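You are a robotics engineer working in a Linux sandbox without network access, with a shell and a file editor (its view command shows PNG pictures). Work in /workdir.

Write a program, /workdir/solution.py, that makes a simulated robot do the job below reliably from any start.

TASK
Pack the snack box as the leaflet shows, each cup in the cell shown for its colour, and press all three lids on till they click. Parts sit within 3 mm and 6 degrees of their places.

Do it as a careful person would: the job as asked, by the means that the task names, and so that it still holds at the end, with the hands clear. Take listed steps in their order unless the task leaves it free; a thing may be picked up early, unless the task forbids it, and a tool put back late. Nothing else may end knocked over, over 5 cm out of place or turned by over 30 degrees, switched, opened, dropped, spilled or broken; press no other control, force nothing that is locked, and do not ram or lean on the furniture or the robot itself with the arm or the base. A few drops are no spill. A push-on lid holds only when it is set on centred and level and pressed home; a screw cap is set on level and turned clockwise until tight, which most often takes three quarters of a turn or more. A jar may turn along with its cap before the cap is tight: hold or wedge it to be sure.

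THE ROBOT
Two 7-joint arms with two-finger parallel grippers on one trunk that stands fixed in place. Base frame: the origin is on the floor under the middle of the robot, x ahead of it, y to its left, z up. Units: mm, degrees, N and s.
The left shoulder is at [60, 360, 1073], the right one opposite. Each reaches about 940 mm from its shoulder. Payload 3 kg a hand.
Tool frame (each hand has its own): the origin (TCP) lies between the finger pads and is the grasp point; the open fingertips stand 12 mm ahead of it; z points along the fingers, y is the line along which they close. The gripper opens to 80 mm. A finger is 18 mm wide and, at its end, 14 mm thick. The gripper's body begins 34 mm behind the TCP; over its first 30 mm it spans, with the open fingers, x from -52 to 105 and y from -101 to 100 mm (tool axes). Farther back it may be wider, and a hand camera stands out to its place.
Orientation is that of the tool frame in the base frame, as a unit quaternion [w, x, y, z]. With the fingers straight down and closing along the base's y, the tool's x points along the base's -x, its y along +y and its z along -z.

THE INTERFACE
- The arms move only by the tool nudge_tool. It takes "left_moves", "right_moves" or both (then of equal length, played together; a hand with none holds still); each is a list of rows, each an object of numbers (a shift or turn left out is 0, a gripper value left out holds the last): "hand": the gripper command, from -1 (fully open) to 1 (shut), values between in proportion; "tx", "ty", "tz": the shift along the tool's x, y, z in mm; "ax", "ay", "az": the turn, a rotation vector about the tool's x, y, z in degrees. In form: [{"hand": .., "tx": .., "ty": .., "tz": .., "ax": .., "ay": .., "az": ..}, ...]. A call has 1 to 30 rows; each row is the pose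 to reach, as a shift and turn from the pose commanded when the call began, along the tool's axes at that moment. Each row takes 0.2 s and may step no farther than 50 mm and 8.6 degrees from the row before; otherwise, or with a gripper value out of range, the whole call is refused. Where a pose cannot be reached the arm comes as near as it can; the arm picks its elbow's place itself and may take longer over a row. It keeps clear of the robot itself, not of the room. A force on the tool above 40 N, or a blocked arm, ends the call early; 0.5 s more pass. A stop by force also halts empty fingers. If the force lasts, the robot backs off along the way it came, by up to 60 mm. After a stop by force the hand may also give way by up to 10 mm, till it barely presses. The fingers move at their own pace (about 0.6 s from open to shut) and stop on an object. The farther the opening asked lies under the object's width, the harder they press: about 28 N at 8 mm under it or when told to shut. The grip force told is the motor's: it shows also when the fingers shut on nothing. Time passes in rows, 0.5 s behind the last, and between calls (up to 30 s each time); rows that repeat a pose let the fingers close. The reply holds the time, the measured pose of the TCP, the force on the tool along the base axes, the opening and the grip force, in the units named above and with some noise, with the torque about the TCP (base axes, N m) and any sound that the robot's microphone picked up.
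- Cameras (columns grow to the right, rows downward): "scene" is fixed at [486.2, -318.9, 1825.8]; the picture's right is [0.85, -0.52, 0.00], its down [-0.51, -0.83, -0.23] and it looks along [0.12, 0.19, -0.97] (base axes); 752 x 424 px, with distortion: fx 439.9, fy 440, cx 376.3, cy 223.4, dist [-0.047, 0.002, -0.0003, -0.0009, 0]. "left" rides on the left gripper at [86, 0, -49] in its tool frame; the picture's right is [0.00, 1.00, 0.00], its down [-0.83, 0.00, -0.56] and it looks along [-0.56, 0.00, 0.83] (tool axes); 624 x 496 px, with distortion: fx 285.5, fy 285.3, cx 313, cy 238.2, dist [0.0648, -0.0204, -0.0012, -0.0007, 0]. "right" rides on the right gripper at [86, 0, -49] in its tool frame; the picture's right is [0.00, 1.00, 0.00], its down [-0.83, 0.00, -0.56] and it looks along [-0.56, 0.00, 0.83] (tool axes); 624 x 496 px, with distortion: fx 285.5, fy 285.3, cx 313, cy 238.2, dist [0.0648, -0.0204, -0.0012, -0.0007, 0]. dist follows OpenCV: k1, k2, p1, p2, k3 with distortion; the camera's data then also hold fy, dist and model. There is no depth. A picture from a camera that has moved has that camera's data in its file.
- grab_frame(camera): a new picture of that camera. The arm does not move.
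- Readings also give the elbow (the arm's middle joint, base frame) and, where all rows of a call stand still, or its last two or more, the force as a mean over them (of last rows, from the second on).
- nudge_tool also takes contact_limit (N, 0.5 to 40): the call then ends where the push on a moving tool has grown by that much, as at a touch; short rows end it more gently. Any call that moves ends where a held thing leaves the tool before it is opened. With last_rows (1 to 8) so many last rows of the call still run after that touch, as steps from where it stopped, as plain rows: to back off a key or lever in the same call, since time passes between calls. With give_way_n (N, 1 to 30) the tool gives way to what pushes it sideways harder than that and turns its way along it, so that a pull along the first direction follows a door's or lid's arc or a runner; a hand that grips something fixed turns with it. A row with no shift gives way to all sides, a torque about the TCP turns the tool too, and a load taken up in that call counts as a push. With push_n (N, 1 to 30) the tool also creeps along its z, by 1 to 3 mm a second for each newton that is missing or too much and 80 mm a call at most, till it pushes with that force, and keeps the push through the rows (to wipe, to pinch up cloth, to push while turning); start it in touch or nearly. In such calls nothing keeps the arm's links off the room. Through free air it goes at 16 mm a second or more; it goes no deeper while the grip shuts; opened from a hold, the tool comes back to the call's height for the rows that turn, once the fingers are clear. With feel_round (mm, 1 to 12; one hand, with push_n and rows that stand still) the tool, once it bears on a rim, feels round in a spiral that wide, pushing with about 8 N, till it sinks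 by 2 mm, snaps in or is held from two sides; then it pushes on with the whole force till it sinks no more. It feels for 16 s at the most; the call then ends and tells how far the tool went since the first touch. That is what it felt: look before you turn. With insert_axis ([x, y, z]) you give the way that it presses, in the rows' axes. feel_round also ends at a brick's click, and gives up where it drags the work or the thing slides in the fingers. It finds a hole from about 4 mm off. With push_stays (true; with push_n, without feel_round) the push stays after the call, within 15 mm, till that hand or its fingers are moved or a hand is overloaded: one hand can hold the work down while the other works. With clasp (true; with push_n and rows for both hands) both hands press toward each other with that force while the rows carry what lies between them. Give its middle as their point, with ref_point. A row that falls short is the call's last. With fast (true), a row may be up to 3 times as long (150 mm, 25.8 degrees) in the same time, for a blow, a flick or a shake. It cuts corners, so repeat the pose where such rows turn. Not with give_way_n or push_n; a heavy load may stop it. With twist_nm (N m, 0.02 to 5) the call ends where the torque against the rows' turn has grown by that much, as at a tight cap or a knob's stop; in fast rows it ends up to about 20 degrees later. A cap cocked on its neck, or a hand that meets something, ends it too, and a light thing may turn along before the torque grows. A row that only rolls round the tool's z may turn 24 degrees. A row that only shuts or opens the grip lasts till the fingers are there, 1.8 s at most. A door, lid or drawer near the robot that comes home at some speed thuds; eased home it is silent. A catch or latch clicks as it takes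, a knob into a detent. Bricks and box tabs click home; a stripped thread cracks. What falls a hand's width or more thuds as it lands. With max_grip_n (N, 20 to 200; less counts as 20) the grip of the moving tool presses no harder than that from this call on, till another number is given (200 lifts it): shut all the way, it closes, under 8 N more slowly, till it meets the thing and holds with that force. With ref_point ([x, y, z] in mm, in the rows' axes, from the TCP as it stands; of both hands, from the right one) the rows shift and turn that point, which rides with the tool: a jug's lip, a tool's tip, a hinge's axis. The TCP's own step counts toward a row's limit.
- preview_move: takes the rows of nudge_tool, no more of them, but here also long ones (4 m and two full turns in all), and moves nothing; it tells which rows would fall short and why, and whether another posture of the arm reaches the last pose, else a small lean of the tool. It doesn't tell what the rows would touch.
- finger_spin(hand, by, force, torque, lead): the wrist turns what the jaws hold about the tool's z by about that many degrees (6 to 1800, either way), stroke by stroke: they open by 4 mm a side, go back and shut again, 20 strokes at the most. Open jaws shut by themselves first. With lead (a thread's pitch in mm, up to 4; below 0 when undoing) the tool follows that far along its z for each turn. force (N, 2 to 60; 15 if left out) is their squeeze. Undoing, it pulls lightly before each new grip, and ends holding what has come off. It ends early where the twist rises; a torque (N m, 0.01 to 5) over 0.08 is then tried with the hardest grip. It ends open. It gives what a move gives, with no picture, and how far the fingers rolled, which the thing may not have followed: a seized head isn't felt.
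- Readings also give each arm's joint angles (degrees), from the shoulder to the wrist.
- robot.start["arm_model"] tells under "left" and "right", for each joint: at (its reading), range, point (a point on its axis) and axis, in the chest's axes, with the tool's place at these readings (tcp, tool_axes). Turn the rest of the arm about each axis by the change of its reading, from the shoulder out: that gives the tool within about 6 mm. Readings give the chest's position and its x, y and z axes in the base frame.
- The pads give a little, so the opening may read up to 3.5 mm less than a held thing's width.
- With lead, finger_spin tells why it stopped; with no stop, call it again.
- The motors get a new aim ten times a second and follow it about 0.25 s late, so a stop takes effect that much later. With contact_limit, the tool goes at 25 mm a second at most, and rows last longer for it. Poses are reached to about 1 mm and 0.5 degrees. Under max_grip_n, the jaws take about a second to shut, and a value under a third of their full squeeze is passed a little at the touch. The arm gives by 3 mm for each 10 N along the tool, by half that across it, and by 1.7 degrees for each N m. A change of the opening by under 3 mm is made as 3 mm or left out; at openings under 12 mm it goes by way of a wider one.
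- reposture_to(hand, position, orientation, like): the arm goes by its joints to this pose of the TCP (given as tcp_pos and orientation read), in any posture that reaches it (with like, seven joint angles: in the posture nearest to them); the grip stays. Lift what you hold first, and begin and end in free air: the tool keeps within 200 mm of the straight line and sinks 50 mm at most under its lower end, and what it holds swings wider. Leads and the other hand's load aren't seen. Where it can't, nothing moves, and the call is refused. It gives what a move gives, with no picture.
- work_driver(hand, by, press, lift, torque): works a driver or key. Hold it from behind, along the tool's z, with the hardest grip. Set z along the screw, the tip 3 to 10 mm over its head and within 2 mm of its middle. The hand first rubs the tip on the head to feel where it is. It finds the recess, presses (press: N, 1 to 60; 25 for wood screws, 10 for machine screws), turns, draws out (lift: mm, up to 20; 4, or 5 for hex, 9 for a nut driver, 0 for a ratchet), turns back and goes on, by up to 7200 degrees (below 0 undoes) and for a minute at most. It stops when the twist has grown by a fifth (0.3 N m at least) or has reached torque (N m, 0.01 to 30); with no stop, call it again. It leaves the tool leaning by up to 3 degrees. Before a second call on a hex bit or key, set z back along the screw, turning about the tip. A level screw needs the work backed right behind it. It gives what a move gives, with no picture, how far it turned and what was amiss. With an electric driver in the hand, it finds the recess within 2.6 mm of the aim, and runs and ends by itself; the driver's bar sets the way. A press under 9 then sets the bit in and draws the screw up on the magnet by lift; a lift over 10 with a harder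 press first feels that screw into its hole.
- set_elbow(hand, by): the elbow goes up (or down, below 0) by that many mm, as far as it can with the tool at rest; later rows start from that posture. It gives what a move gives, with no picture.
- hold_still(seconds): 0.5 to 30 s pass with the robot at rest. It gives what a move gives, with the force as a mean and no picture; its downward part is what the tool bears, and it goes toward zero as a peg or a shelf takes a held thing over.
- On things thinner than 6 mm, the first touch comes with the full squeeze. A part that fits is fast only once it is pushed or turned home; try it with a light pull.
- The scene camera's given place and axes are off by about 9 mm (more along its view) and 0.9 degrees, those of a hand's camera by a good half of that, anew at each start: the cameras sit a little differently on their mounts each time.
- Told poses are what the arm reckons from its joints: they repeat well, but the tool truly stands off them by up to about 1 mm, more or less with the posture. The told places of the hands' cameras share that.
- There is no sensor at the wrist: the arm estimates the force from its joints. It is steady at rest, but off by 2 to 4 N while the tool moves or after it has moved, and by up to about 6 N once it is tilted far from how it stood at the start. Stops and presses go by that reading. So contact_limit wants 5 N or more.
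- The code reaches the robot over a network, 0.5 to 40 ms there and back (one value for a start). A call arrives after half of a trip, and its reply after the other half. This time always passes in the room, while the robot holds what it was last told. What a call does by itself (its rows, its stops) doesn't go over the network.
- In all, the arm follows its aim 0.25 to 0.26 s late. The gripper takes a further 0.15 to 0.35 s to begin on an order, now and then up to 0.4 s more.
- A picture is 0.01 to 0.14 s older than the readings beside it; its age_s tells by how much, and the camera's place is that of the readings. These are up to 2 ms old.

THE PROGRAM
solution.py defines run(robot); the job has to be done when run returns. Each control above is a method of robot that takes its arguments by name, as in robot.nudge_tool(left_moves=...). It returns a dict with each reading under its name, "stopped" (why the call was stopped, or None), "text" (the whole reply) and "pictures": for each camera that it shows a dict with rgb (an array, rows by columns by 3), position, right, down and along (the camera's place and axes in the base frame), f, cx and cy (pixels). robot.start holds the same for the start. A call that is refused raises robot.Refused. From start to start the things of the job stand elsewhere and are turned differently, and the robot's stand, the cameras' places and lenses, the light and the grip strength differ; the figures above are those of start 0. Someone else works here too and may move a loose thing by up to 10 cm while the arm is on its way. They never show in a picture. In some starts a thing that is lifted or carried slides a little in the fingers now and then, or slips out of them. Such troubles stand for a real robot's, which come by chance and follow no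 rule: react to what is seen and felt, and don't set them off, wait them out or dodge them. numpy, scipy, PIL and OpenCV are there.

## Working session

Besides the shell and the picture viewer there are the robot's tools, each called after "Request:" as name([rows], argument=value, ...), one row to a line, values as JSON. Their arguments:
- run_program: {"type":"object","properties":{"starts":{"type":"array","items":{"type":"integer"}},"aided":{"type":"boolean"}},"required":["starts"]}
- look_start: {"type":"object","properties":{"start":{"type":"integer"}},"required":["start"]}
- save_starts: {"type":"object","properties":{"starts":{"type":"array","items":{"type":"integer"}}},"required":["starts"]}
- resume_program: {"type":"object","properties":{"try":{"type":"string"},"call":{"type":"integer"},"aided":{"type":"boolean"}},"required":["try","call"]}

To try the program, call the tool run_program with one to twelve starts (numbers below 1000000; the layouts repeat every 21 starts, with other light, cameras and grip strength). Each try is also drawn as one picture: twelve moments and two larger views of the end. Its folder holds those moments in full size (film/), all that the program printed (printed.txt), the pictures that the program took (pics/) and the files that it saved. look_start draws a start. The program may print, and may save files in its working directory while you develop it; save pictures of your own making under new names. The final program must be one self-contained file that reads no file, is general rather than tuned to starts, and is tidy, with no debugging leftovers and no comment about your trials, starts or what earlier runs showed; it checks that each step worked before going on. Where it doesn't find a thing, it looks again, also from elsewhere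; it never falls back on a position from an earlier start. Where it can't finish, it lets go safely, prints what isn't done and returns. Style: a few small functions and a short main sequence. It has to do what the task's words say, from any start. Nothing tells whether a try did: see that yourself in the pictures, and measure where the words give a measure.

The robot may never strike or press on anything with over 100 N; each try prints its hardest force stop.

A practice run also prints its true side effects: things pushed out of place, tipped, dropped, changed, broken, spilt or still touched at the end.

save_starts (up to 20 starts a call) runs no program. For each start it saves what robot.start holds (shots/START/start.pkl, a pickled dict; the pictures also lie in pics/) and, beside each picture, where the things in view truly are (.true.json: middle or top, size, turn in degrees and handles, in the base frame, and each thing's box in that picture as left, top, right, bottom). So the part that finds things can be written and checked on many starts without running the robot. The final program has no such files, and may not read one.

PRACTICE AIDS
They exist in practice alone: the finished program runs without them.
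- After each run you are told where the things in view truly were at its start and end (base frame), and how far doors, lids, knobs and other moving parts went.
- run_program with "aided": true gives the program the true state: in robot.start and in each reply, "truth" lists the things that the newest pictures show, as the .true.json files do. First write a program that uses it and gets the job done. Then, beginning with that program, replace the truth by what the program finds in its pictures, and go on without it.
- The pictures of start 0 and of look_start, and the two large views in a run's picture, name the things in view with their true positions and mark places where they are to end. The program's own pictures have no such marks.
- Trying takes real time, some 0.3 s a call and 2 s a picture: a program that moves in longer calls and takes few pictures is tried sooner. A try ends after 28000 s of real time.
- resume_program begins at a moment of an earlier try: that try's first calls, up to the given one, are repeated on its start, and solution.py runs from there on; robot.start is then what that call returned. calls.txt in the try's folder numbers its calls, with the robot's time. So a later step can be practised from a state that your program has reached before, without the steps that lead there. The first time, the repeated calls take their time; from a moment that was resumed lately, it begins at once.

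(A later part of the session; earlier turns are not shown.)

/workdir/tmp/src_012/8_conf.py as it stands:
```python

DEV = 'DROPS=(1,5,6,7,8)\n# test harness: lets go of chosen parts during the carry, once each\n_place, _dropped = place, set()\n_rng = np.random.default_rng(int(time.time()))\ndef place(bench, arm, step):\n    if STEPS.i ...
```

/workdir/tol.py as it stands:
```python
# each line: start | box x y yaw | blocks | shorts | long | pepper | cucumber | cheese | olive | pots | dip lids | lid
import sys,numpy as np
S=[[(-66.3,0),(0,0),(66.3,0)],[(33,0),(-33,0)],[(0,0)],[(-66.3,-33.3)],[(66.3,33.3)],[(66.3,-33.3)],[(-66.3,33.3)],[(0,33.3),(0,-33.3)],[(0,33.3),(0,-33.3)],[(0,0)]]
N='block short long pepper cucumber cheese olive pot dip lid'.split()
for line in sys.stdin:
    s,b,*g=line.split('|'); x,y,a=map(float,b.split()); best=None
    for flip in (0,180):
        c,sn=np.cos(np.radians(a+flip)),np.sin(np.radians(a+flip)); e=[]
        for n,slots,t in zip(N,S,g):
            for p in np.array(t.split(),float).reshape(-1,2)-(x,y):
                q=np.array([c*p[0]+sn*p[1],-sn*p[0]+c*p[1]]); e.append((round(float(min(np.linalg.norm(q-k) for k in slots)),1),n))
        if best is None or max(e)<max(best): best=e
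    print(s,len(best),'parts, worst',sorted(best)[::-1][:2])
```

View /workdir/runs/028_start41/film.png

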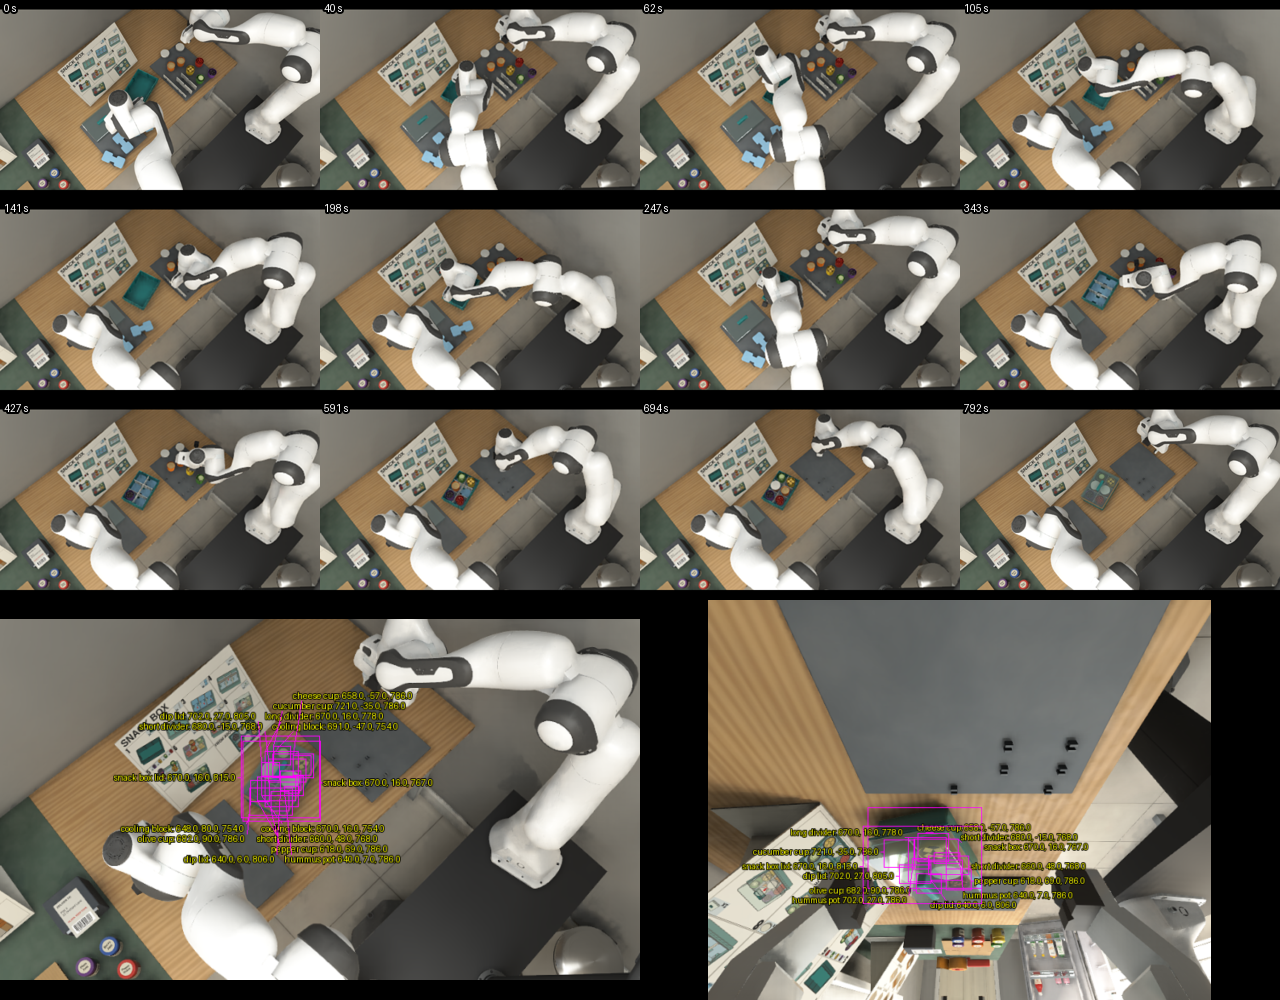

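```bash
cd /workdir && cp solution.py solution_028.py && python3 tol.py <<'E'
41|670 16 108|691 -47 670 16 648 80|680 -15 660 48|670 16|618 69|721 -35|658 -57|682 90|640 7 702 27|702 27 640 6|670 16
62|686 15 108|708 -49 687 15 665 77|696 -17 676 46|686 15|634 68|738 -36|676 -59|697 89|656 5 717 25|717 25 656 5|686 15
E
ls runs/028_start41 runs/028_start41/film
```

```text
41 15 parts, worst [(2.1, 'pot'), (2.1, 'cucumber')]
62 15 parts, worst [(1.8, 'cucumber'), (1.8, 'block')]
runs/028_start41:
calls.txt
film
film.png
pics
printed.txt
solution.py

runs/028_start41/film:
00_0s.png
01_40s.png
02_62s.png
03_105s.png
04_141s.png
05_198s.png
06_247s.png
07_343s.png
08_427s.png
09_591s.png
10_694s.png
11_792s.png
```

Request:
run_program(starts=[72,73,74,75,76,77,78,79,80,81,82,84])

```text
start 72: the program ran to its end; ended at 389 s after 236 calls; force stops 0; side effects: none; picture: runs/029_start72/film.png
truly, at the start (base frame, mm): snack box middle [677.0, -29.0, 767.0], turned -56.0 degrees; cooling block middle [508.0, 372.0, 758.0], turned -23.0 degrees; cooling block middle [553.0, 255.0, 758.0], turned -90.0 degrees; cooling block middle [496.0, 137.0, 758.0], turned -11.0 degrees; short divider middle [560.0, -245.0, 772.0], turned 0.0 degrees; short divider middle [560.0, -285.0, 772.0], turned 0.0 degrees; long divider middle [600.0, -205.0, 762.0], turned 0.0 degrees; pepper cup middle [643.0, -444.0, 770.0], turned 138.0 degrees; cucumber cup middle [522.0, -347.0, 770.0], turned -90.0 degrees; cheese cup middle [666.0, -362.0, 770.0], turned -179.0 degrees; olive cup middle [501.0, -450.0, 770.0], turned -47.0 degrees; hummus pot middle [702.0, -260.0, 770.0], turned -19.0 degrees; hummus pot middle [746.0, -426.0, 770.0], turned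 90.0 degrees; dip lid middle [814.0, -344.0, 754.0], turned -98.0 degrees; dip lid middle [824.0, -453.0, 751.0], turned -30.0 degrees; snack box lid middle [725.0, 255.0, 778.0], turned -90.0 degrees
truly, at the end (base frame, mm): snack box middle [646.0, -27.0, 767.0], turned -56.0 degrees; cooling block middle [683.0, -84.0, 754.0], turned -56.0 degrees; cooling block middle [647.0, -25.0, 754.0], turned -55.0 degrees; cooling block middle [608.0, 31.0, 754.0], turned 124.0 degrees; short divider middle [665.0, -53.0, 768.0], turned 34.0 degrees; short divider middle [627.0, 1.0, 768.0], turned 34.0 degrees; long divider middle [600.0, -205.0, 762.0], turned 0.0 degrees; pepper cup middle [643.0, -444.0, 770.0], turned 138.0 degrees; cucumber cup middle [522.0, -347.0, 770.0], turned -90.0 degrees; cheese cup middle [666.0, -362.0, 770.0], turned -179.0 degrees; olive cup middle [501.0, -450.0, 770.0], turned -47.0 degrees; hummus pot middle [702.0, -260.0, 770.0], turned -19.0 degrees; hummus pot middle [746.0, -426.0, 770.0], turned 90.0 degrees; dip lid middle [814.0, -344.0, 754.0], turned -98.0 degrees; dip lid middle [824.0, -453.0, 751.0], turned -30.0 degrees; snack box lid middle [725.0, 255.0, 778.0], turned -90.0 degrees
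cooling block: it does not sit in its place
cooling block: the fingers did not get round it
Stopped: the hands cannot get at the cooling block. Not done: cooling block, long divider, olive cup, cheese cup, cucumber cup, pepper cup, hummus pot, hummus pot, dip lid, dip lid, box lid

start 73: the program ran to its end; ended at 748 s after 454 calls; force stops 0; side effects: none; picture: runs/029_start73/film.png
truly, at the start (base frame, mm): snack box middle [674.0, 60.0, 767.0], turned -96.0 degrees; cooling block middle [569.0, 422.0, 758.0], turned -89.0 degrees; cooling block middle [570.0, 334.0, 758.0], turned -89.0 degrees; cooling block middle [571.0, 246.0, 758.0], turned -89.0 degrees; short divider middle [557.0, -165.0, 772.0], turned 2.0 degrees; short divider middle [558.0, -205.0, 772.0], turned 2.0 degrees; long divider middle [595.0, -123.0, 762.0], turned 2.0 degrees; pepper cup middle [592.0, -351.0, 770.0], turned 11.0 degrees; cucumber cup middle [523.0, -268.0, 770.0], turned -88.0 degrees; cheese cup middle [607.0, -265.0, 770.0], turned -88.0 degrees; olive cup middle [480.0, -351.0, 768.0], turned 57.0 degrees; hummus pot middle [702.0, -273.0, 770.0], turned -179.0 degrees; hummus pot middle [694.0, -345.0, 770.0], turned -88.0 degrees; dip lid middle [778.0, -259.0, 754.0], turned -88.0 degrees; dip lid middle [781.0, -342.0, 754.0], turned -88.0 degrees; snack box lid middle [742.0, 336.0, 778.0], turned -89.0 degrees
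truly, at the end (base frame, mm): snack box middle [638.0, 46.0, 767.0], turned -96.0 degrees; cooling block middle [631.0, -20.0, 754.0], turned -96.0 degrees; cooling block middle [638.0, 47.0, 754.0], turned -96.0 degrees; cooling block middle [645.0, 113.0, 754.0], turned -96.0 degrees; short divider middle [635.0, 13.0, 768.0], turned -6.0 degrees; short divider middle [642.0, 79.0, 768.0], turned -6.0 degrees; long divider middle [638.0, 46.0, 778.0], turned 84.0 degrees; pepper cup middle [612.0, 116.0, 786.0], turned 1.0 degrees; cucumber cup middle [665.0, -22.0, 786.0], turned -99.0 degrees; cheese cup middle [598.0, -17.0, 786.0], turned -99.0 degrees; olive cup middle [679.0, 109.0, 786.0], turned 4.0 degrees; hummus pot middle [672.0, 43.0, 786.0], turned 170.0 degrees; hummus pot middle [606.0, 49.0, 786.0], turned -99.0 degrees; dip lid middle [672.0, 43.0, 805.0], turned -98.0 degrees; dip lid middle [605.0, 49.0, 806.0], turned -99.0 degrees; snack box lid middle [638.0, 46.0, 814.0], turned -96.0 degrees
The box is packed and all three lids have clicked.

start 74: the program ran to its end; ended at 912 s after 530 calls; force stops 0; side effects: none; picture: runs/029_start74/film.png
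truly, at the start (base frame, mm): snack box middle [702.0, 62.0, 767.0], turned 82.0 degrees; cooling block middle [631.0, 431.0, 758.0], turned -95.0 degrees; cooling block middle [624.0, 344.0, 758.0], turned -95.0 degrees; cooling block middle [616.0, 256.0, 758.0], turned -95.0 degrees; short divider middle [617.0, -150.0, 772.0], turned 1.0 degrees; short divider middle [618.0, -190.0, 772.0], turned 1.0 degrees; long divider middle [656.0, -109.0, 762.0], turned 1.0 degrees; pepper cup middle [668.0, -334.0, 770.0], turned -89.0 degrees; cucumber cup middle [582.0, -253.0, 770.0], turned -89.0 degrees; cheese cup middle [666.0, -251.0, 770.0], turned -89.0 degrees; olive cup middle [584.0, -336.0, 770.0], turned -89.0 degrees; hummus pot middle [750.0, -249.0, 770.0], turned -89.0 degrees; hummus pot middle [752.0, -332.0, 770.0], turned -89.0 degrees; dip lid middle [831.0, -233.0, 754.0], turned 61.0 degrees; dip lid middle [874.0, -337.0, 752.0], turned 4.0 degrees; snack box lid middle [795.0, 330.0, 778.0], turned -95.0 degrees
truly, at the end (base frame, mm): snack box middle [594.0, 92.0, 767.0], turned 83.0 degrees; cooling block middle [585.0, 26.0, 754.0], turned -97.0 degrees; cooling block middle [594.0, 93.0, 754.0], turned -98.0 degrees; cooling block middle [602.0, 158.0, 754.0], turned -98.0 degrees; short divider middle [590.0, 59.0, 768.0], turned -7.0 degrees; short divider middle [598.0, 124.0, 768.0], turned -7.0 degrees; long divider middle [593.0, 91.0, 778.0], turned 83.0 degrees; pepper cup middle [570.0, 161.0, 786.0], turned -101.0 degrees; cucumber cup middle [618.0, 21.0, 786.0], turned -111.0 degrees; cheese cup middle [553.0, 31.0, 786.0], turned -111.0 degrees; olive cup middle [635.0, 153.0, 786.0], turned -111.0 degrees; hummus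 pot middle [627.0, 88.0, 786.0], turned -101.0 degrees; hummus pot middle [561.0, 96.0, 786.0], turned -100.0 degrees; dip lid middle [627.0, 88.0, 805.0], turned 48.0 degrees; dip lid middle [561.0, 96.0, 805.0], turned -108.0 degrees; snack box lid middle [594.0, 92.0, 815.0], turned -98.0 degrees
cooling block: the fingers did not get round it
long divider: the box had to be moved away from it
The box is packed and all three lids have clicked.

start 75: the program ran to its end; ended at 755 s after 467 calls; force stops 0; side effects: none; picture: runs/029_start75/film.png
truly, at the start (base frame, mm): snack box middle [518.0, 10.0, 767.0], turned 111.0 degrees; cooling block middle [422.0, 396.0, 758.0], turned -90.0 degrees; cooling block middle [421.0, 308.0, 758.0], turned -90.0 degrees; cooling block middle [421.0, 220.0, 758.0], turned -90.0 degrees; short divider middle [410.0, -195.0, 772.0], turned 0.0 degrees; short divider middle [410.0, -235.0, 772.0], turned 0.0 degrees; long divider middle [450.0, -155.0, 762.0], turned 0.0 degrees; pepper cup middle [461.0, -399.0, 770.0], turned -55.0 degrees; cucumber cup middle [364.0, -288.0, 770.0], turned -85.0 degrees; cheese cup middle [528.0, -213.0, 770.0], turned -70.0 degrees; olive cup middle [357.0, -395.0, 770.0], turned -28.0 degrees; hummus pot middle [527.0, -307.0, 770.0], turned 167.0 degrees; hummus pot middle [540.0, -380.0, 770.0], turned -90.0 degrees; dip lid middle [663.0, -297.0, 754.0], turned -12.0 degrees; dip lid middle [646.0, -398.0, 753.0], turned -101.0 degrees; snack box lid middle [593.0, 307.0, 778.0], turned -90.0 degrees
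truly, at the end (base frame, mm): snack box middle [522.0, 13.0, 767.0], turned 112.0 degrees; cooling block middle [546.0, -48.0, 754.0], turned -68.0 degrees; cooling block middle [521.0, 13.0, 754.0], turned -68.0 degrees; cooling block middle [498.0, 75.0, 754.0], turned -68.0 degrees; short divider middle [534.0, -17.0, 768.0], turned 22.0 degrees; short divider middle [510.0, 44.0, 768.0], turned 22.0 degrees; long divider middle [522.0, 13.0, 778.0], turned 112.0 degrees; pepper cup middle [467.0, 63.0, 786.0], turned -28.0 degrees; cucumber cup middle [577.0, -37.0, 786.0], turned -68.0 degrees; cheese cup middle [516.0, -61.0, 786.0], turned -73.0 degrees; olive cup middle [529.0, 87.0, 786.0], turned 49.0 degrees; hummus pot middle [553.0, 25.0, 786.0], turned -96.0 degrees; hummus pot middle [491.0, 1.0, 786.0], turned -74.0 degrees; dip lid middle [552.0, 25.0, 806.0], turned 5.0 degrees; dip lid middle [491.0, 1.0, 806.0], turned 17.0 degrees; snack box lid middle [522.0, 13.0, 815.0], turned -69.0 degrees
box lid: it is no longer where it was
The box is packed and all three lids have clicked.

start 76: the program ran to its end; ended at 805 s after 482 calls; force stops 0; side effects: none; picture: runs/029_start76/film.png
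truly, at the start (base frame, mm): snack box middle [719.0, -65.0, 767.0], turned -12.0 degrees; cooling block middle [656.0, 335.0, 758.0], turned -89.0 degrees; cooling block middle [659.0, 247.0, 758.0], turned -89.0 degrees; cooling block middle [661.0, 159.0, 758.0], turned -89.0 degrees; short divider middle [643.0, -265.0, 772.0], turned 2.0 degrees; short divider middle [644.0, -305.0, 772.0], turned 2.0 degrees; long divider middle [681.0, -224.0, 762.0], turned 2.0 degrees; pepper cup middle [784.0, -280.0, 770.0], turned -73.0 degrees; cucumber cup middle [608.0, -368.0, 770.0], turned -88.0 degrees; cheese cup middle [707.0, -366.0, 770.0], turned -88.0 degrees; olive cup middle [610.0, -451.0, 770.0], turned -88.0 degrees; hummus pot middle [694.0, -448.0, 770.0], turned 104.0 degrees; hummus pot middle [778.0, -446.0, 770.0], turned -88.0 degrees; dip lid middle [901.0, -338.0, 754.0], turned -178.0 degrees; dip lid middle [854.0, -469.0, 754.0], turned 16.0 degrees; snack box lid middle [831.0, 251.0, 778.0], turned -89.0 degrees
truly, at the end (base frame, mm): snack box middle [663.0, 1.0, 767.0], turned 0.0 degrees; cooling block middle [730.0, 2.0, 754.0], turned -179.0 degrees; cooling block middle [664.0, 2.0, 754.0], turned -179.0 degrees; cooling block middle [597.0, 2.0, 754.0], turned -180.0 degrees; short divider middle [696.0, 1.0, 768.0], turned 90.0 degrees; short divider middle [630.0, 1.0, 768.0], turned 90.0 degrees; long divider middle [663.0, 1.0, 778.0], turned 0.0 degrees; pepper cup middle [598.0, -33.0, 786.0], turned -78.0 degrees; cucumber cup middle [729.0, 35.0, 786.0], turned -74.0 degrees; cheese cup middle [730.0, -32.0, 786.0], turned -83.0 degrees; olive cup middle [597.0, 33.0, 786.0], turned -82.0 degrees; hummus pot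 middle [662.0, -33.0, 786.0], turned -82.0 degrees; dip lid middle [662.0, 35.0, 805.0], turned -22.0 degrees; dip lid middle [662.0, -33.0, 805.0], turned -56.0 degrees; snack box lid middle [663.0, 1.0, 815.0], turned 1.0 degrees; snack box cup board middle [735.0, -342.0, 749.0], turned -88.0 degrees
cucumber cup: it slipped out of the right hand
box lid: it is no longer where it was
The box is packed and all three lids have clicked.

start 77: the program ran to its end; ended at 800 s after 486 calls; force stops 0; side effects: none; picture: runs/029_start77/film.png
truly, at the start (base frame, mm): snack box middle [672.0, 53.0, 767.0], turned -72.0 degrees; cooling block middle [624.0, 447.0, 758.0], turned -96.0 degrees; cooling block middle [612.0, 370.0, 758.0], turned -99.0 degrees; cooling block middle [599.0, 283.0, 758.0], turned -99.0 degrees; short divider middle [612.0, -151.0, 772.0], turned -2.0 degrees; short divider middle [611.0, -191.0, 772.0], turned -2.0 degrees; long divider middle [654.0, -113.0, 762.0], turned -2.0 degrees; pepper cup middle [741.0, -177.0, 770.0], turned 38.0 degrees; cucumber cup middle [571.0, -252.0, 770.0], turned -92.0 degrees; cheese cup middle [655.0, -255.0, 770.0], turned -92.0 degrees; olive cup middle [582.0, -354.0, 770.0], turned -108.0 degrees; hummus pot middle [739.0, -258.0, 770.0], turned -92.0 degrees; hummus pot middle [689.0, -338.0, 770.0], turned 180.0 degrees; dip lid middle [826.0, -260.0, 754.0], turned -92.0 degrees; dip lid middle [836.0, -347.0, 754.0], turned -118.0 degrees; snack box lid middle [782.0, 345.0, 778.0], turned -99.0 degrees
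truly, at the end (base frame, mm): snack box middle [650.0, 54.0, 767.0], turned -72.0 degrees; cooling block middle [670.0, -9.0, 754.0], turned -71.0 degrees; cooling block middle [650.0, 54.0, 754.0], turned -71.0 degrees; cooling block middle [629.0, 117.0, 754.0], turned -72.0 degrees; short divider middle [661.0, 23.0, 768.0], turned 18.0 degrees; short divider middle [639.0, 86.0, 768.0], turned 18.0 degrees; long divider middle [650.0, 54.0, 778.0], turned 109.0 degrees; pepper cup middle [597.0, 107.0, 786.0], turned 42.0 degrees; cucumber cup middle [701.0, 1.0, 786.0], turned -89.0 degrees; cheese cup middle [639.0, -18.0, 786.0], turned -78.0 degrees; olive cup middle [660.0, 128.0, 786.0], turned -94.0 degrees; hummus pot middle [680.0, 63.0, 786.0], turned -78.0 degrees; hummus pot middle [618.0, 44.0, 786.0], turned -167.0 degrees; dip lid middle [680.0, 63.0, 805.0], turned -78.0 degrees; dip lid middle [618.0, 44.0, 805.0], turned -104.0 degrees; snack box lid middle [650.0, 54.0, 815.0], turned -71.0 degrees
hummus pot: the fingers missed it
The box is packed and all three lids have clicked.

start 78: the program ran to its end; ended at 841 s after 501 calls; force stops 0; side effects: none; picture: runs/029_start78/film.png
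truly, at the start (base frame, mm): snack box middle [681.0, 78.0, 767.0], turned -153.0 degrees; cooling block middle [535.0, 450.0, 758.0], turned 50.0 degrees; cooling block middle [563.0, 344.0, 758.0], turned -86.0 degrees; cooling block middle [569.0, 256.0, 758.0], turned -86.0 degrees; short divider middle [560.0, -145.0, 772.0], turned 0.0 degrees; short divider middle [560.0, -185.0, 772.0], turned 0.0 degrees; long divider middle [600.0, -105.0, 762.0], turned 0.0 degrees; pepper cup middle [606.0, -330.0, 770.0], turned -90.0 degrees; cucumber cup middle [689.0, -162.0, 770.0], turned 27.0 degrees; cheese cup middle [606.0, -247.0, 770.0], turned -90.0 degrees; olive cup middle [522.0, -330.0, 770.0], turned -90.0 degrees; hummus pot middle [496.0, -239.0, 770.0], turned -81.0 degrees; hummus pot middle [681.0, -319.0, 770.0], turned 88.0 degrees; dip lid middle [796.0, -224.0, 754.0], turned -124.0 degrees; dip lid middle [771.0, -344.0, 754.0], turned -117.0 degrees; snack box lid middle [734.0, 356.0, 778.0], turned -86.0 degrees
truly, at the end (base frame, mm): snack box middle [637.0, 48.0, 767.0], turned -152.0 degrees; cooling block middle [577.0, 18.0, 754.0], turned 28.0 degrees; cooling block middle [637.0, 49.0, 754.0], turned -153.0 degrees; cooling block middle [695.0, 79.0, 754.0], turned -152.0 degrees; short divider middle [608.0, 32.0, 768.0], turned 118.0 degrees; short divider middle [667.0, 63.0, 768.0], turned 118.0 degrees; long divider middle [637.0, 48.0, 778.0], turned 28.0 degrees; pepper cup middle [681.0, 108.0, 786.0], turned -68.0 degrees; cucumber cup middle [595.0, -12.0, 786.0], turned 40.0 degrees; cheese cup middle [563.0, 46.0, 786.0], turned -76.0 degrees; olive cup middle [711.0, 49.0, 786.0], turned -47.0 degrees; hummus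 pot middle [652.0, 19.0, 786.0], turned -28.0 degrees; hummus pot middle [621.0, 77.0, 786.0], turned 112.0 degrees; dip lid middle [653.0, 19.0, 806.0], turned -111.0 degrees; dip lid middle [621.0, 77.0, 805.0], turned -94.0 degrees; snack box lid middle [637.0, 48.0, 815.0], turned 27.0 degrees
box lid: it is no longer where it was
The box is packed and all three lids have clicked.

start 79: the program ran to its end; ended at 772 s after 458 calls; force stops 0; side effects: none; picture: runs/029_start79/film.png
truly, at the start (base frame, mm): snack box middle [636.0, 24.0, 767.0], turned 168.0 degrees; cooling block middle [573.0, 424.0, 758.0], turned 154.0 degrees; cooling block middle [565.0, 314.0, 758.0], turned -93.0 degrees; cooling block middle [515.0, 205.0, 758.0], turned -126.0 degrees; short divider middle [536.0, -211.0, 772.0], turned 3.0 degrees; short divider middle [538.0, -251.0, 772.0], turned 3.0 degrees; long divider middle [575.0, -169.0, 762.0], turned 3.0 degrees; pepper cup middle [591.0, -394.0, 770.0], turned -87.0 degrees; cucumber cup middle [503.0, -315.0, 770.0], turned -87.0 degrees; cheese cup middle [652.0, -311.0, 770.0], turned -1.0 degrees; olive cup middle [507.0, -398.0, 770.0], turned -87.0 degrees; hummus pot middle [664.0, -230.0, 770.0], turned 14.0 degrees; hummus pot middle [675.0, -390.0, 770.0], turned -87.0 degrees; dip lid middle [758.0, -303.0, 754.0], turned -87.0 degrees; dip lid middle [762.0, -386.0, 754.0], turned -87.0 degrees; snack box lid middle [737.0, 306.0, 778.0], turned -93.0 degrees
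truly, at the end (base frame, mm): snack box middle [636.0, 25.0, 767.0], turned 168.0 degrees; cooling block middle [700.0, 11.0, 754.0], turned -13.0 degrees; cooling block middle [636.0, 26.0, 754.0], turned 168.0 degrees; cooling block middle [571.0, 40.0, 754.0], turned 168.0 degrees; short divider middle [668.0, 18.0, 768.0], turned 78.0 degrees; short divider middle [604.0, 32.0, 768.0], turned 78.0 degrees; long divider middle [637.0, 25.0, 778.0], turned -12.0 degrees; pepper cup middle [565.0, 6.0, 786.0], turned -94.0 degrees; cucumber cup middle [708.0, 43.0, 786.0], turned -65.0 degrees; cheese cup middle [695.0, -22.0, 786.0], turned -18.0 degrees; olive cup middle [578.0, 72.0, 786.0], turned -114.0 degrees; hummus pot middle [629.0, -6.0, 786.0], turned -88.0 degrees; dip lid middle [644.0, 58.0, 806.0], turned -105.0 degrees; dip lid middle [629.0, -6.0, 805.0], turned -94.0 degrees; snack box lid middle [637.0, 25.0, 815.0], turned -12.0 degrees; snack box cup board middle [630.0, -287.0, 749.0], turned -87.0 degrees
hummus pot: the fingers did not get round it
The box is packed and all three lids have clicked.

start 80: the program ran to its end; ended at 888 s after 529 calls; force stops 0; side effects: none; picture: runs/029_start80/film.png
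truly, at the start (base frame, mm): snack box middle [771.0, 31.0, 767.0], turned 26.0 degrees; cooling block middle [619.0, 398.0, 758.0], turned -90.0 degrees; cooling block middle [618.0, 310.0, 758.0], turned -90.0 degrees; cooling block middle [544.0, 180.0, 757.0], turned 18.0 degrees; short divider middle [594.0, -212.0, 772.0], turned 3.0 degrees; short divider middle [596.0, -252.0, 772.0], turned 3.0 degrees; long divider middle [631.0, -169.0, 762.0], turned 3.0 degrees; pepper cup middle [676.0, -396.0, 770.0], turned -3.0 degrees; cucumber cup middle [562.0, -316.0, 770.0], turned -87.0 degrees; cheese cup middle [646.0, -311.0, 770.0], turned -87.0 degrees; olive cup middle [551.0, -396.0, 770.0], turned 17.0 degrees; hummus pot middle [729.0, -306.0, 770.0], turned -87.0 degrees; hummus pot middle [721.0, -226.0, 770.0], turned -99.0 degrees; dip lid middle [847.0, -292.0, 754.0], turned -34.0 degrees; dip lid middle [778.0, -400.0, 754.0], turned -26.0 degrees; snack box lid middle [790.0, 309.0, 778.0], turned -90.0 degrees
truly, at the end (base frame, mm): snack box middle [658.0, 16.0, 767.0], turned 28.0 degrees; cooling block middle [601.0, -15.0, 754.0], turned -151.0 degrees; cooling block middle [658.0, 17.0, 754.0], turned -151.0 degrees; cooling block middle [717.0, 48.0, 754.0], turned 28.0 degrees; short divider middle [629.0, 1.0, 768.0], turned 118.0 degrees; short divider middle [688.0, 32.0, 768.0], turned 118.0 degrees; long divider middle [658.0, 16.0, 778.0], turned 28.0 degrees; pepper cup middle [701.0, 77.0, 786.0], turned 22.0 degrees; cucumber cup middle [615.0, -45.0, 786.0], turned -73.0 degrees; cheese cup middle [585.0, 15.0, 786.0], turned -62.0 degrees; olive cup middle [732.0, 18.0, 786.0], turned 40.0 degrees; hummus pot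 middle [642.0, 45.0, 786.0], turned -63.0 degrees; hummus pot middle [673.0, -12.0, 786.0], turned -85.0 degrees; dip lid middle [673.0, -12.0, 805.0], turned -10.0 degrees; dip lid middle [642.0, 45.0, 805.0], turned 7.0 degrees; snack box lid middle [659.0, 16.0, 815.0], turned 29.0 degrees
pepper cup: the fingers missed it
The box is packed and all three lids have clicked.

start 81: the program ran to its end; ended at 661 s after 416 calls; force stops 0; side effects: none; picture: runs/029_start81/film.png
truly, at the start (base frame, mm): snack box middle [480.0, 4.0, 767.0], turned -143.0 degrees; cooling block middle [413.0, 393.0, 758.0], turned -26.0 degrees; cooling block middle [418.0, 280.0, 758.0], turned -82.0 degrees; cooling block middle [430.0, 193.0, 758.0], turned -82.0 degrees; short divider middle [415.0, -201.0, 772.0], turned 2.0 degrees; short divider middle [416.0, -241.0, 772.0], turned 2.0 degrees; long divider middle [454.0, -160.0, 762.0], turned 2.0 degrees; pepper cup middle [466.0, -385.0, 770.0], turned -88.0 degrees; cucumber cup middle [380.0, -304.0, 770.0], turned -88.0 degrees; cheese cup middle [569.0, -207.0, 770.0], turned -65.0 degrees; olive cup middle [356.0, -396.0, 770.0], turned -97.0 degrees; hummus pot middle [469.0, -310.0, 770.0], turned -152.0 degrees; hummus pot middle [550.0, -382.0, 770.0], turned -88.0 degrees; dip lid middle [662.0, -270.0, 754.0], turned -109.0 degrees; dip lid middle [662.0, -405.0, 752.0], turned -174.0 degrees; snack box lid middle [588.0, 304.0, 778.0], turned -82.0 degrees
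truly, at the end (base frame, mm): snack box middle [481.0, 2.0, 767.0], turned -143.0 degrees; cooling block middle [428.0, -38.0, 754.0], turned -144.0 degrees; cooling block middle [481.0, 3.0, 754.0], turned -143.0 degrees; cooling block middle [534.0, 43.0, 754.0], turned -143.0 degrees; short divider middle [455.0, -17.0, 768.0], turned 127.0 degrees; short divider middle [508.0, 22.0, 768.0], turned 127.0 degrees; long divider middle [481.0, 2.0, 778.0], turned 37.0 degrees; pepper cup middle [514.0, 68.0, 786.0], turned -46.0 degrees; cucumber cup middle [448.0, -64.0, 786.0], turned -47.0 degrees; cheese cup middle [407.0, -11.0, 786.0], turned -53.0 degrees; olive cup middle [554.0, 14.0, 786.0], turned -5.0 degrees; hummus pot middle [502.0, -25.0, 786.0], turned -120.0 degrees; hummus pot middle [462.0, 29.0, 786.0], turned -56.0 degrees; dip lid middle [502.0, -25.0, 805.0], turned -77.0 degrees; dip lid middle [760.0, -404.0, 746.0], turned -152.0 degrees; snack box lid middle [588.0, 304.0, 778.0], turned -82.0 degrees
dip lid: it is no longer where it was
Stopped: the dip lid is not to be seen. Not done: dip lid, box lid

start 82: the program ran to its end; ended at 848 s after 514 calls; force stops 0; side effects: none; picture: runs/029_start82/film.png
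truly, at the start (base frame, mm): snack box middle [811.0, 60.0, 767.0], turned -97.0 degrees; cooling block middle [667.0, 430.0, 758.0], turned -92.0 degrees; cooling block middle [664.0, 342.0, 758.0], turned -92.0 degrees; cooling block middle [640.0, 240.0, 758.0], turned -77.0 degrees; short divider middle [660.0, -145.0, 772.0], turned 0.0 degrees; short divider middle [660.0, -185.0, 772.0], turned 0.0 degrees; long divider middle [700.0, -105.0, 762.0], turned 0.0 degrees; pepper cup middle [706.0, -330.0, 770.0], turned -90.0 degrees; cucumber cup middle [622.0, -247.0, 770.0], turned -90.0 degrees; cheese cup middle [706.0, -247.0, 770.0], turned -90.0 degrees; olive cup middle [570.0, -346.0, 767.0], turned 19.0 degrees; hummus pot middle [790.0, -247.0, 770.0], turned -90.0 degrees; hummus pot middle [790.0, -330.0, 770.0], turned -90.0 degrees; dip lid middle [918.0, -245.0, 753.0], turned 66.0 degrees; dip lid middle [899.0, -335.0, 754.0], turned 70.0 degrees; snack box lid middle [836.0, 336.0, 778.0], turned -92.0 degrees
truly, at the end (base frame, mm): snack box middle [644.0, 40.0, 767.0], turned -97.0 degrees; cooling block middle [635.0, -26.0, 754.0], turned -97.0 degrees; cooling block middle [645.0, 39.0, 754.0], turned -97.0 degrees; cooling block middle [651.0, 105.0, 754.0], turned -97.0 degrees; short divider middle [640.0, 7.0, 768.0], turned -7.0 degrees; short divider middle [648.0, 73.0, 768.0], turned -7.0 degrees; long divider middle [644.0, 39.0, 778.0], turned 83.0 degrees; pepper cup middle [619.0, 109.0, 786.0], turned -102.0 degrees; cucumber cup middle [670.0, -30.0, 786.0], turned -116.0 degrees; cheese cup middle [602.0, -22.0, 786.0], turned -114.0 degrees; olive cup middle [685.0, 101.0, 786.0], turned -33.0 degrees; hummus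 pot middle [677.0, 36.0, 786.0], turned -102.0 degrees; hummus pot middle [611.0, 43.0, 786.0], turned -102.0 degrees; dip lid middle [677.0, 36.0, 805.0], turned -176.0 degrees; dip lid middle [611.0, 43.0, 805.0], turned -41.0 degrees; snack box lid middle [644.0, 39.0, 815.0], turned -97.0 degrees
cheese cup: it slipped out of the right hand
cucumber cup: the fingers missed it
box lid: it is no longer where it was
box lid: it is no longer where it was
The box is packed and all three lids have clicked.

start 84: the program ran to its end; ended at 826 s after 495 calls; force stops 0; side effects: none; picture: runs/029_start84/film.png
truly, at the start (base frame, mm): snack box middle [687.0, -24.0, 767.0], turned 174.0 degrees; cooling block middle [591.0, 369.0, 758.0], turned -136.0 degrees; cooling block middle [619.0, 245.0, 758.0], turned -99.0 degrees; cooling block middle [606.0, 158.0, 758.0], turned -99.0 degrees; short divider middle [630.0, -246.0, 772.0], turned -1.0 degrees; short divider middle [630.0, -286.0, 772.0], turned -1.0 degrees; long divider middle [671.0, -206.0, 762.0], turned -1.0 degrees; pepper cup middle [685.0, -453.0, 770.0], turned 17.0 degrees; cucumber cup middle [544.0, -344.0, 768.0], turned -172.0 degrees; cheese cup middle [675.0, -348.0, 770.0], turned -91.0 degrees; olive cup middle [590.0, -430.0, 770.0], turned -91.0 degrees; hummus pot middle [768.0, -333.0, 770.0], turned -94.0 degrees; hummus pot middle [758.0, -432.0, 770.0], turned -91.0 degrees; dip lid middle [847.0, -350.0, 754.0], turned -91.0 degrees; dip lid middle [846.0, -433.0, 754.0], turned -91.0 degrees; snack box lid middle [789.0, 218.0, 778.0], turned -99.0 degrees
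truly, at the end (base frame, mm): snack box middle [652.0, -11.0, 767.0], turned 174.0 degrees; cooling block middle [718.0, -18.0, 754.0], turned 174.0 degrees; cooling block middle [652.0, -11.0, 754.0], turned 175.0 degrees; cooling block middle [586.0, -4.0, 754.0], turned 175.0 degrees; short divider middle [685.0, -15.0, 768.0], turned 84.0 degrees; short divider middle [619.0, -8.0, 768.0], turned 85.0 degrees; long divider middle [652.0, -11.0, 778.0], turned -6.0 degrees; pepper cup middle [583.0, -38.0, 786.0], turned 16.0 degrees; cucumber cup middle [721.0, 16.0, 786.0], turned 137.0 degrees; cheese cup middle [715.0, -51.0, 786.0], turned -102.0 degrees; olive cup middle [591.0, 29.0, 786.0], turned -91.0 degrees; hummus pot middle [649.0, -45.0, 786.0], turned -91.0 degrees; dip lid middle [656.0, 21.0, 806.0], turned -101.0 degrees; dip lid middle [649.0, -45.0, 805.0], turned -92.0 degrees; snack box lid middle [652.0, -11.0, 814.0], turned -6.0 degrees; snack box cup board middle [719.0, -327.0, 749.0], turned -91.0 degrees
cucumber cup: it is no longer where it was
dip lid: it slipped out of the right hand
The box is packed and all three lids have clicked.
```

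```bash
cd /workdir; ls runs/029_start72/pics | tail -32; tail -75 runs/029_start72/calls.txt | cut -c1-220; ls runs/029_start81/pics | tail -32
```

```text
206_left.json
206_left.png
216_right.json
216_right.png
221_right.json
221_right.png
236_left.json
236_left.png
239_right.json
239_right.png
242_right.json
242_right.png
244_right.json
244_right.png
246_right.json
246_right.png
248_right.json
248_right.png
250_right.json
250_right.png
260_right.json
260_right.png
262_right.json
262_right.png
264_right.json
264_right.png
266_right.json
266_right.png
268_right.json
268_right.png
271_right.json
271_right.png
162 258.2 s nudge_tool
163 258.2 s grab_frame
164 259.1 s nudge_tool
165 262.2 s nudge_tool
166 263.7 s nudge_tool
167 265.2 s nudge_tool
168 266.2 s nudge_tool
169 267.9 s nudge_tool
170 269.6 s nudge_tool
171 269.6 s grab_frame
172 273.3 s nudge_tool
173 273.3 s grab_frame
174 274.7 s nudge_tool
175 274.7 s grab_frame
176 276.3 s nudge_tool
177 277.2 s nudge_tool
178 280.5 s nudge_tool
179 282.0 s nudge_tool
180 283.3 s nudge_tool
181 288.1 s nudge_tool
182 289.1 s nudge_tool
183 290.0 s nudge_tool
184 290.0 s grab_frame
185 290.9 s nudge_tool
186 295.6 s nudge_tool
187 297.7 s nudge_tool
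188 301.5 s nudge_tool
189 301.5 s grab_frame
190 305.2 s nudge_tool
191 310.0 s nudge_tool
192 312.1 s nudge_tool
193 313.0 s nudge_tool
194 313.9 s nudge_tool
195 316.0 s nudge_tool
196 317.9 s nudge_tool
197 319.4 s nudge_tool
198 320.4 s nudge_tool
199 321.9 s nudge_tool
200 326.6 s nudge_tool
201 328.5 s nudge_tool
202 328.5 s grab_frame
203 333.1 s nudge_tool
204 337.6 s nudge_tool
205 337.6 s grab_frame
206 339.8 s nudge_tool
207 339.8 s grab_frame
208 342.1 s nudge_tool
209 342.1 s grab_frame
210 347.8 s nudge_tool
211 347.8 s grab_frame
212 349.2 s nudge_tool
213 349.2 s grab_frame
214 353.5 s nudge_tool
215 353.5 s grab_frame
216 355.1 s nudge_tool
217 356.0 s nudge_tool
218 358.7 s nudge_tool
219 360.2 s nudge_tool
220 361.7 s nudge_tool
221 362.6 s nudge_tool
222 364.1 s nudge_tool
223 366.4 s nudge_tool
224 366.5 s grab_frame
225 368.6 s nudge_tool
226 368.6 s grab_frame
227 370.9 s nudge_tool
228 370.9 s grab_frame
229 375.7 s nudge_tool
230 375.7 s grab_frame
231 377.1 s nudge_tool
232 377.1 s grab_frame
233 380.7 s nudge_tool
234 380.7 s grab_frame
235 384.6 s nudge_tool
236 388.9 s nudge_tool
405_right.json
405_right.png
413_right.json
413_right.png
429_right.json
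429_right.png
431_right.json
431_right.png
434_right.json
434_right.png
439_right.json
439_right.png
441_right.json
441_right.png
443_right.json
443_right.png
445_right.json
445_right.png
447_right.json
447_right.png
449_right.json
449_right.png
451_right.json
451_right.png
454_left.json
454_left.png
456_left.json
456_left.png
458_left.json
458_left.png
461_left.json
461_left.png
```

```bash
cd /workdir && cat mk.sh; cat ed.py; cat src/8_conf.py; cat src/9_dev.py; cat pu.sh pq.sh pr.sh; ls; ls tmp | head -80
```

```text
# sh mk.sh [python lines for the test harness] [harness file]
cd /workdir; python3 - "$1" "$2" <<'P'
import sys
t=sys.argv[1]+'\n'+(open(sys.argv[2]).read() if sys.argv[2] else '')
open('src/8_conf.py','w').write('\nDEV = '+repr(t)+'\n')
P
cat src/[1-9]*.py > solution.py; python3 -c "import runpy; runpy.run_path('solution.py')"
def sub(f,a,b,n=1):
    f='/workdir/src/'+f; s=open(f).read(); assert s.count(a)==n or n==0 and a in s,(f,a,s.count(a)); open(f,'w').write(s.replace(a,b))
def between(f,a,b,new):
    f='/workdir/src/'+f; s=open(f).read(); i=s.index(a); j=s.index(b,i) if b else len(s); open(f,'w').write(s[:i]+new+s[j:])

DEV = 'VERBOSE=False\n# test harness: sets the blocks down off centre\nSTEPS[:] = STEPS[:5]\n_rng = np.random.default_rng(); _place = place\ndef place(bench, arm, step):\n    keep = step.slot\n    if step.kind is BLOCK: step.slot = pose((_rng.choice([-1, 1]), _rng.choice([-2, 2]), 0)) @ keep\n    try: _place(bench, arm, step)\n    finally: step.slot = keep\n'

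# ---------------------------------------------------------------- practice-only logging
import pickle, sys, traceback, time
np.set_printoptions(linewidth=250, suppress=True, precision=1)
LOG, NOTES = [], []
def desc(T):
    return f"({T[0,3]:.1f},{T[1,3]:.1f},{T[2,3]:.1f}) y{heading(T):.1f} t{tilt(T):.1f}"
def note(what, *a):
    if a and isinstance(a[0], Kind):
        kind, T, views = a[:3]
        s = f"{what} {kind.name} {desc(T)} sup {[round(float(support(v, kind, T)), 2) for v in views]}"
        if len(a) > 3: s += f" off {screw(inv(a[3]) @ T)}"
        truth = next((r['truth'] for n, k, r in LOG[::-1] if isinstance(r, dict) and 'truth' in r), None)
        if truth:
            truth = truth['things'] if isinstance(truth, dict) else truth
            mid = apply(T, (0, 0, 27 if kind is BOX else kind.height / 2))
            c = [t for t in truth if t['name'].endswith(kind.name)]
            if c:
                t = min(c, key=lambda t: norm(t['centre'] - mid))
                s += f" | true-est {t['centre'] - mid} y{t['yaw']} t{t['tilt']}"
        NOTES.append((what, kind.name, T, [(v.index, v.hand, v.arm.mount, v.gap) for v in views]))
        print(f"[{len(LOG)}] n{len(NOTES) - 1}", s)
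    else:
        print(f"[{len(LOG)}]", what, *a)
_init = View.__init__
def _vinit(self, picture, arm):
    _init(self, picture, arm); self.index, self.gap = len(LOG) - 1, arm.opening
View.__init__ = _vinit
class Tap:
    def __init__(s, robot):
        s.robot, s.start, s.Refused = robot, robot.start, robot.Refused
    def __getattr__(s, name):
        def call(**kw):
            r = getattr(s.robot, name)(**kw)
            LOG.append((name, kw, r))
            odd = [l for l in r['text'].split('\n') if not l.startswith(('t:', 'left_', 'right_', 'chest', 'taken', 'left joints', 'right joints'))]
            side = 'left' if 'left_moves' in kw else 'right'
            odd = [l for l in odd if not l.startswith("stops so far")]
            if name != "set_elbow" and odd or VERBOSE and name == 'nudge_tool' and (len(kw) > 1 or 'hand' in kw[side + '_moves'][0]):
                print(f"   [{len(LOG) - 1}] {side} t{r.get('t')}", {k: v for k, v in kw.items() if 'moves' not in k}, r.get(side + '_tcp_pos'), 'F', r.get(side + '_contact_force'), 'open', r.get(side + '_opening'), r.get(side + '_gripper_force'), ' / '.join(odd).replace(': the force on the tool changed by as much as was asked', ' TOUCH').split('; the commanded')[0][:230])
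            return r
        return call
VERBOSE = False
exec(DEV)
_run = run
def run(robot):
    try:
        _run(Tap(robot))
    except Exception:
        traceback.print_exc(file=sys.stdout)
    pickle.dump((robot.start, LOG, NOTES), open('log.pkl', 'wb'))
    print('cpu', time.process_time(), '\n' + ' ' * 3000)
sh pt.sh "$@" | cut -c1-90 | paste -sd'|' | sed -E 's/ +/ /g; s/\|== /\n/g; s/\| 1 /|/g; s/ at row [0-9/+]+//g; s/it had to be //g; s/the fingers did not get round it/MISS/g; s/Stopped, as[^|]*//; s/: the force on the tool[^|]*/40N/g'
# short log
sh pr.sh $1 ${2:-150} | grep -v -E "\] n[0-9]+ (search|locate)|\] grasp" | sed -E 's/stops so far: [0-9]+(, the hardest at [0-9]+ N)?//; s/stopped in row [0-9]+ \([a-z]+ hand\)//; s/contact_limit/cl/' | grep -v -E "^ \[[0-9]+\] (left|right) t[0-9.]+ \{\}.* [0-9.]+ *$"
# printed log after the preparation, without the box checks
grep -v '^ *$' runs/$1/printed.txt | awk 'f; /\] loose/{n++; if(n==1)f=1}' | grep -v -E " (box|found) box " | sed -E 's/ +/ /g; s/short divider/short/; s/long divider/long/; s/cooling block/block/; s/true-est/e/' | cut -c1-${2:-190}
ba.py
base.py
boxdim.py
chk.py
cl.py
colstat.py
dev.py
dims.py
drop.txt
ed.py
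el.py
ev.py
ex1.py
ex2.py
fin.py
fk.py
full.py
hov.py
hov2.py
inh.py
lg.py
meas.py
mk.sh
mont.py
mv.py
off.txt
offl.py
pics
pq.sh
pr.sh
pt.sh
pu.sh
rel.py
runs
shots
show.py
solution.py
solution_026.py
solution_028.py
src
src_bak_018
src_bak_024
start0
t1.py
t10.py
t11.py
t12.py
t13.py
t14.py
t15.py
t16.py
t16b.py
t17.py
t18.py
t19.py
t2.py
t20.py
t21.py
t22.py
t23.py
t24.py
t25.py
t26.py
t27.py
t3.py
t4.py
t5.py
t6.py
t7.py
t8.py
t9.py
tmp
tol.py
vis0.py
a.jpg
a.png
b.jpg
c.jpg
e.py
hov.pkl
leaf.jpg
m_left_0.jpg
m_left_12.jpg
m_left_18.jpg
m_left_6.jpg
m_right_0.jpg
m_right_12.jpg
m_right_18.jpg
m_right_6.jpg
m_scene_0.jpg
m_scene_12.jpg
m_scene_18.jpg
m_scene_6.jpg
q.pkl
s.py
src_010
src_012
x.py
```

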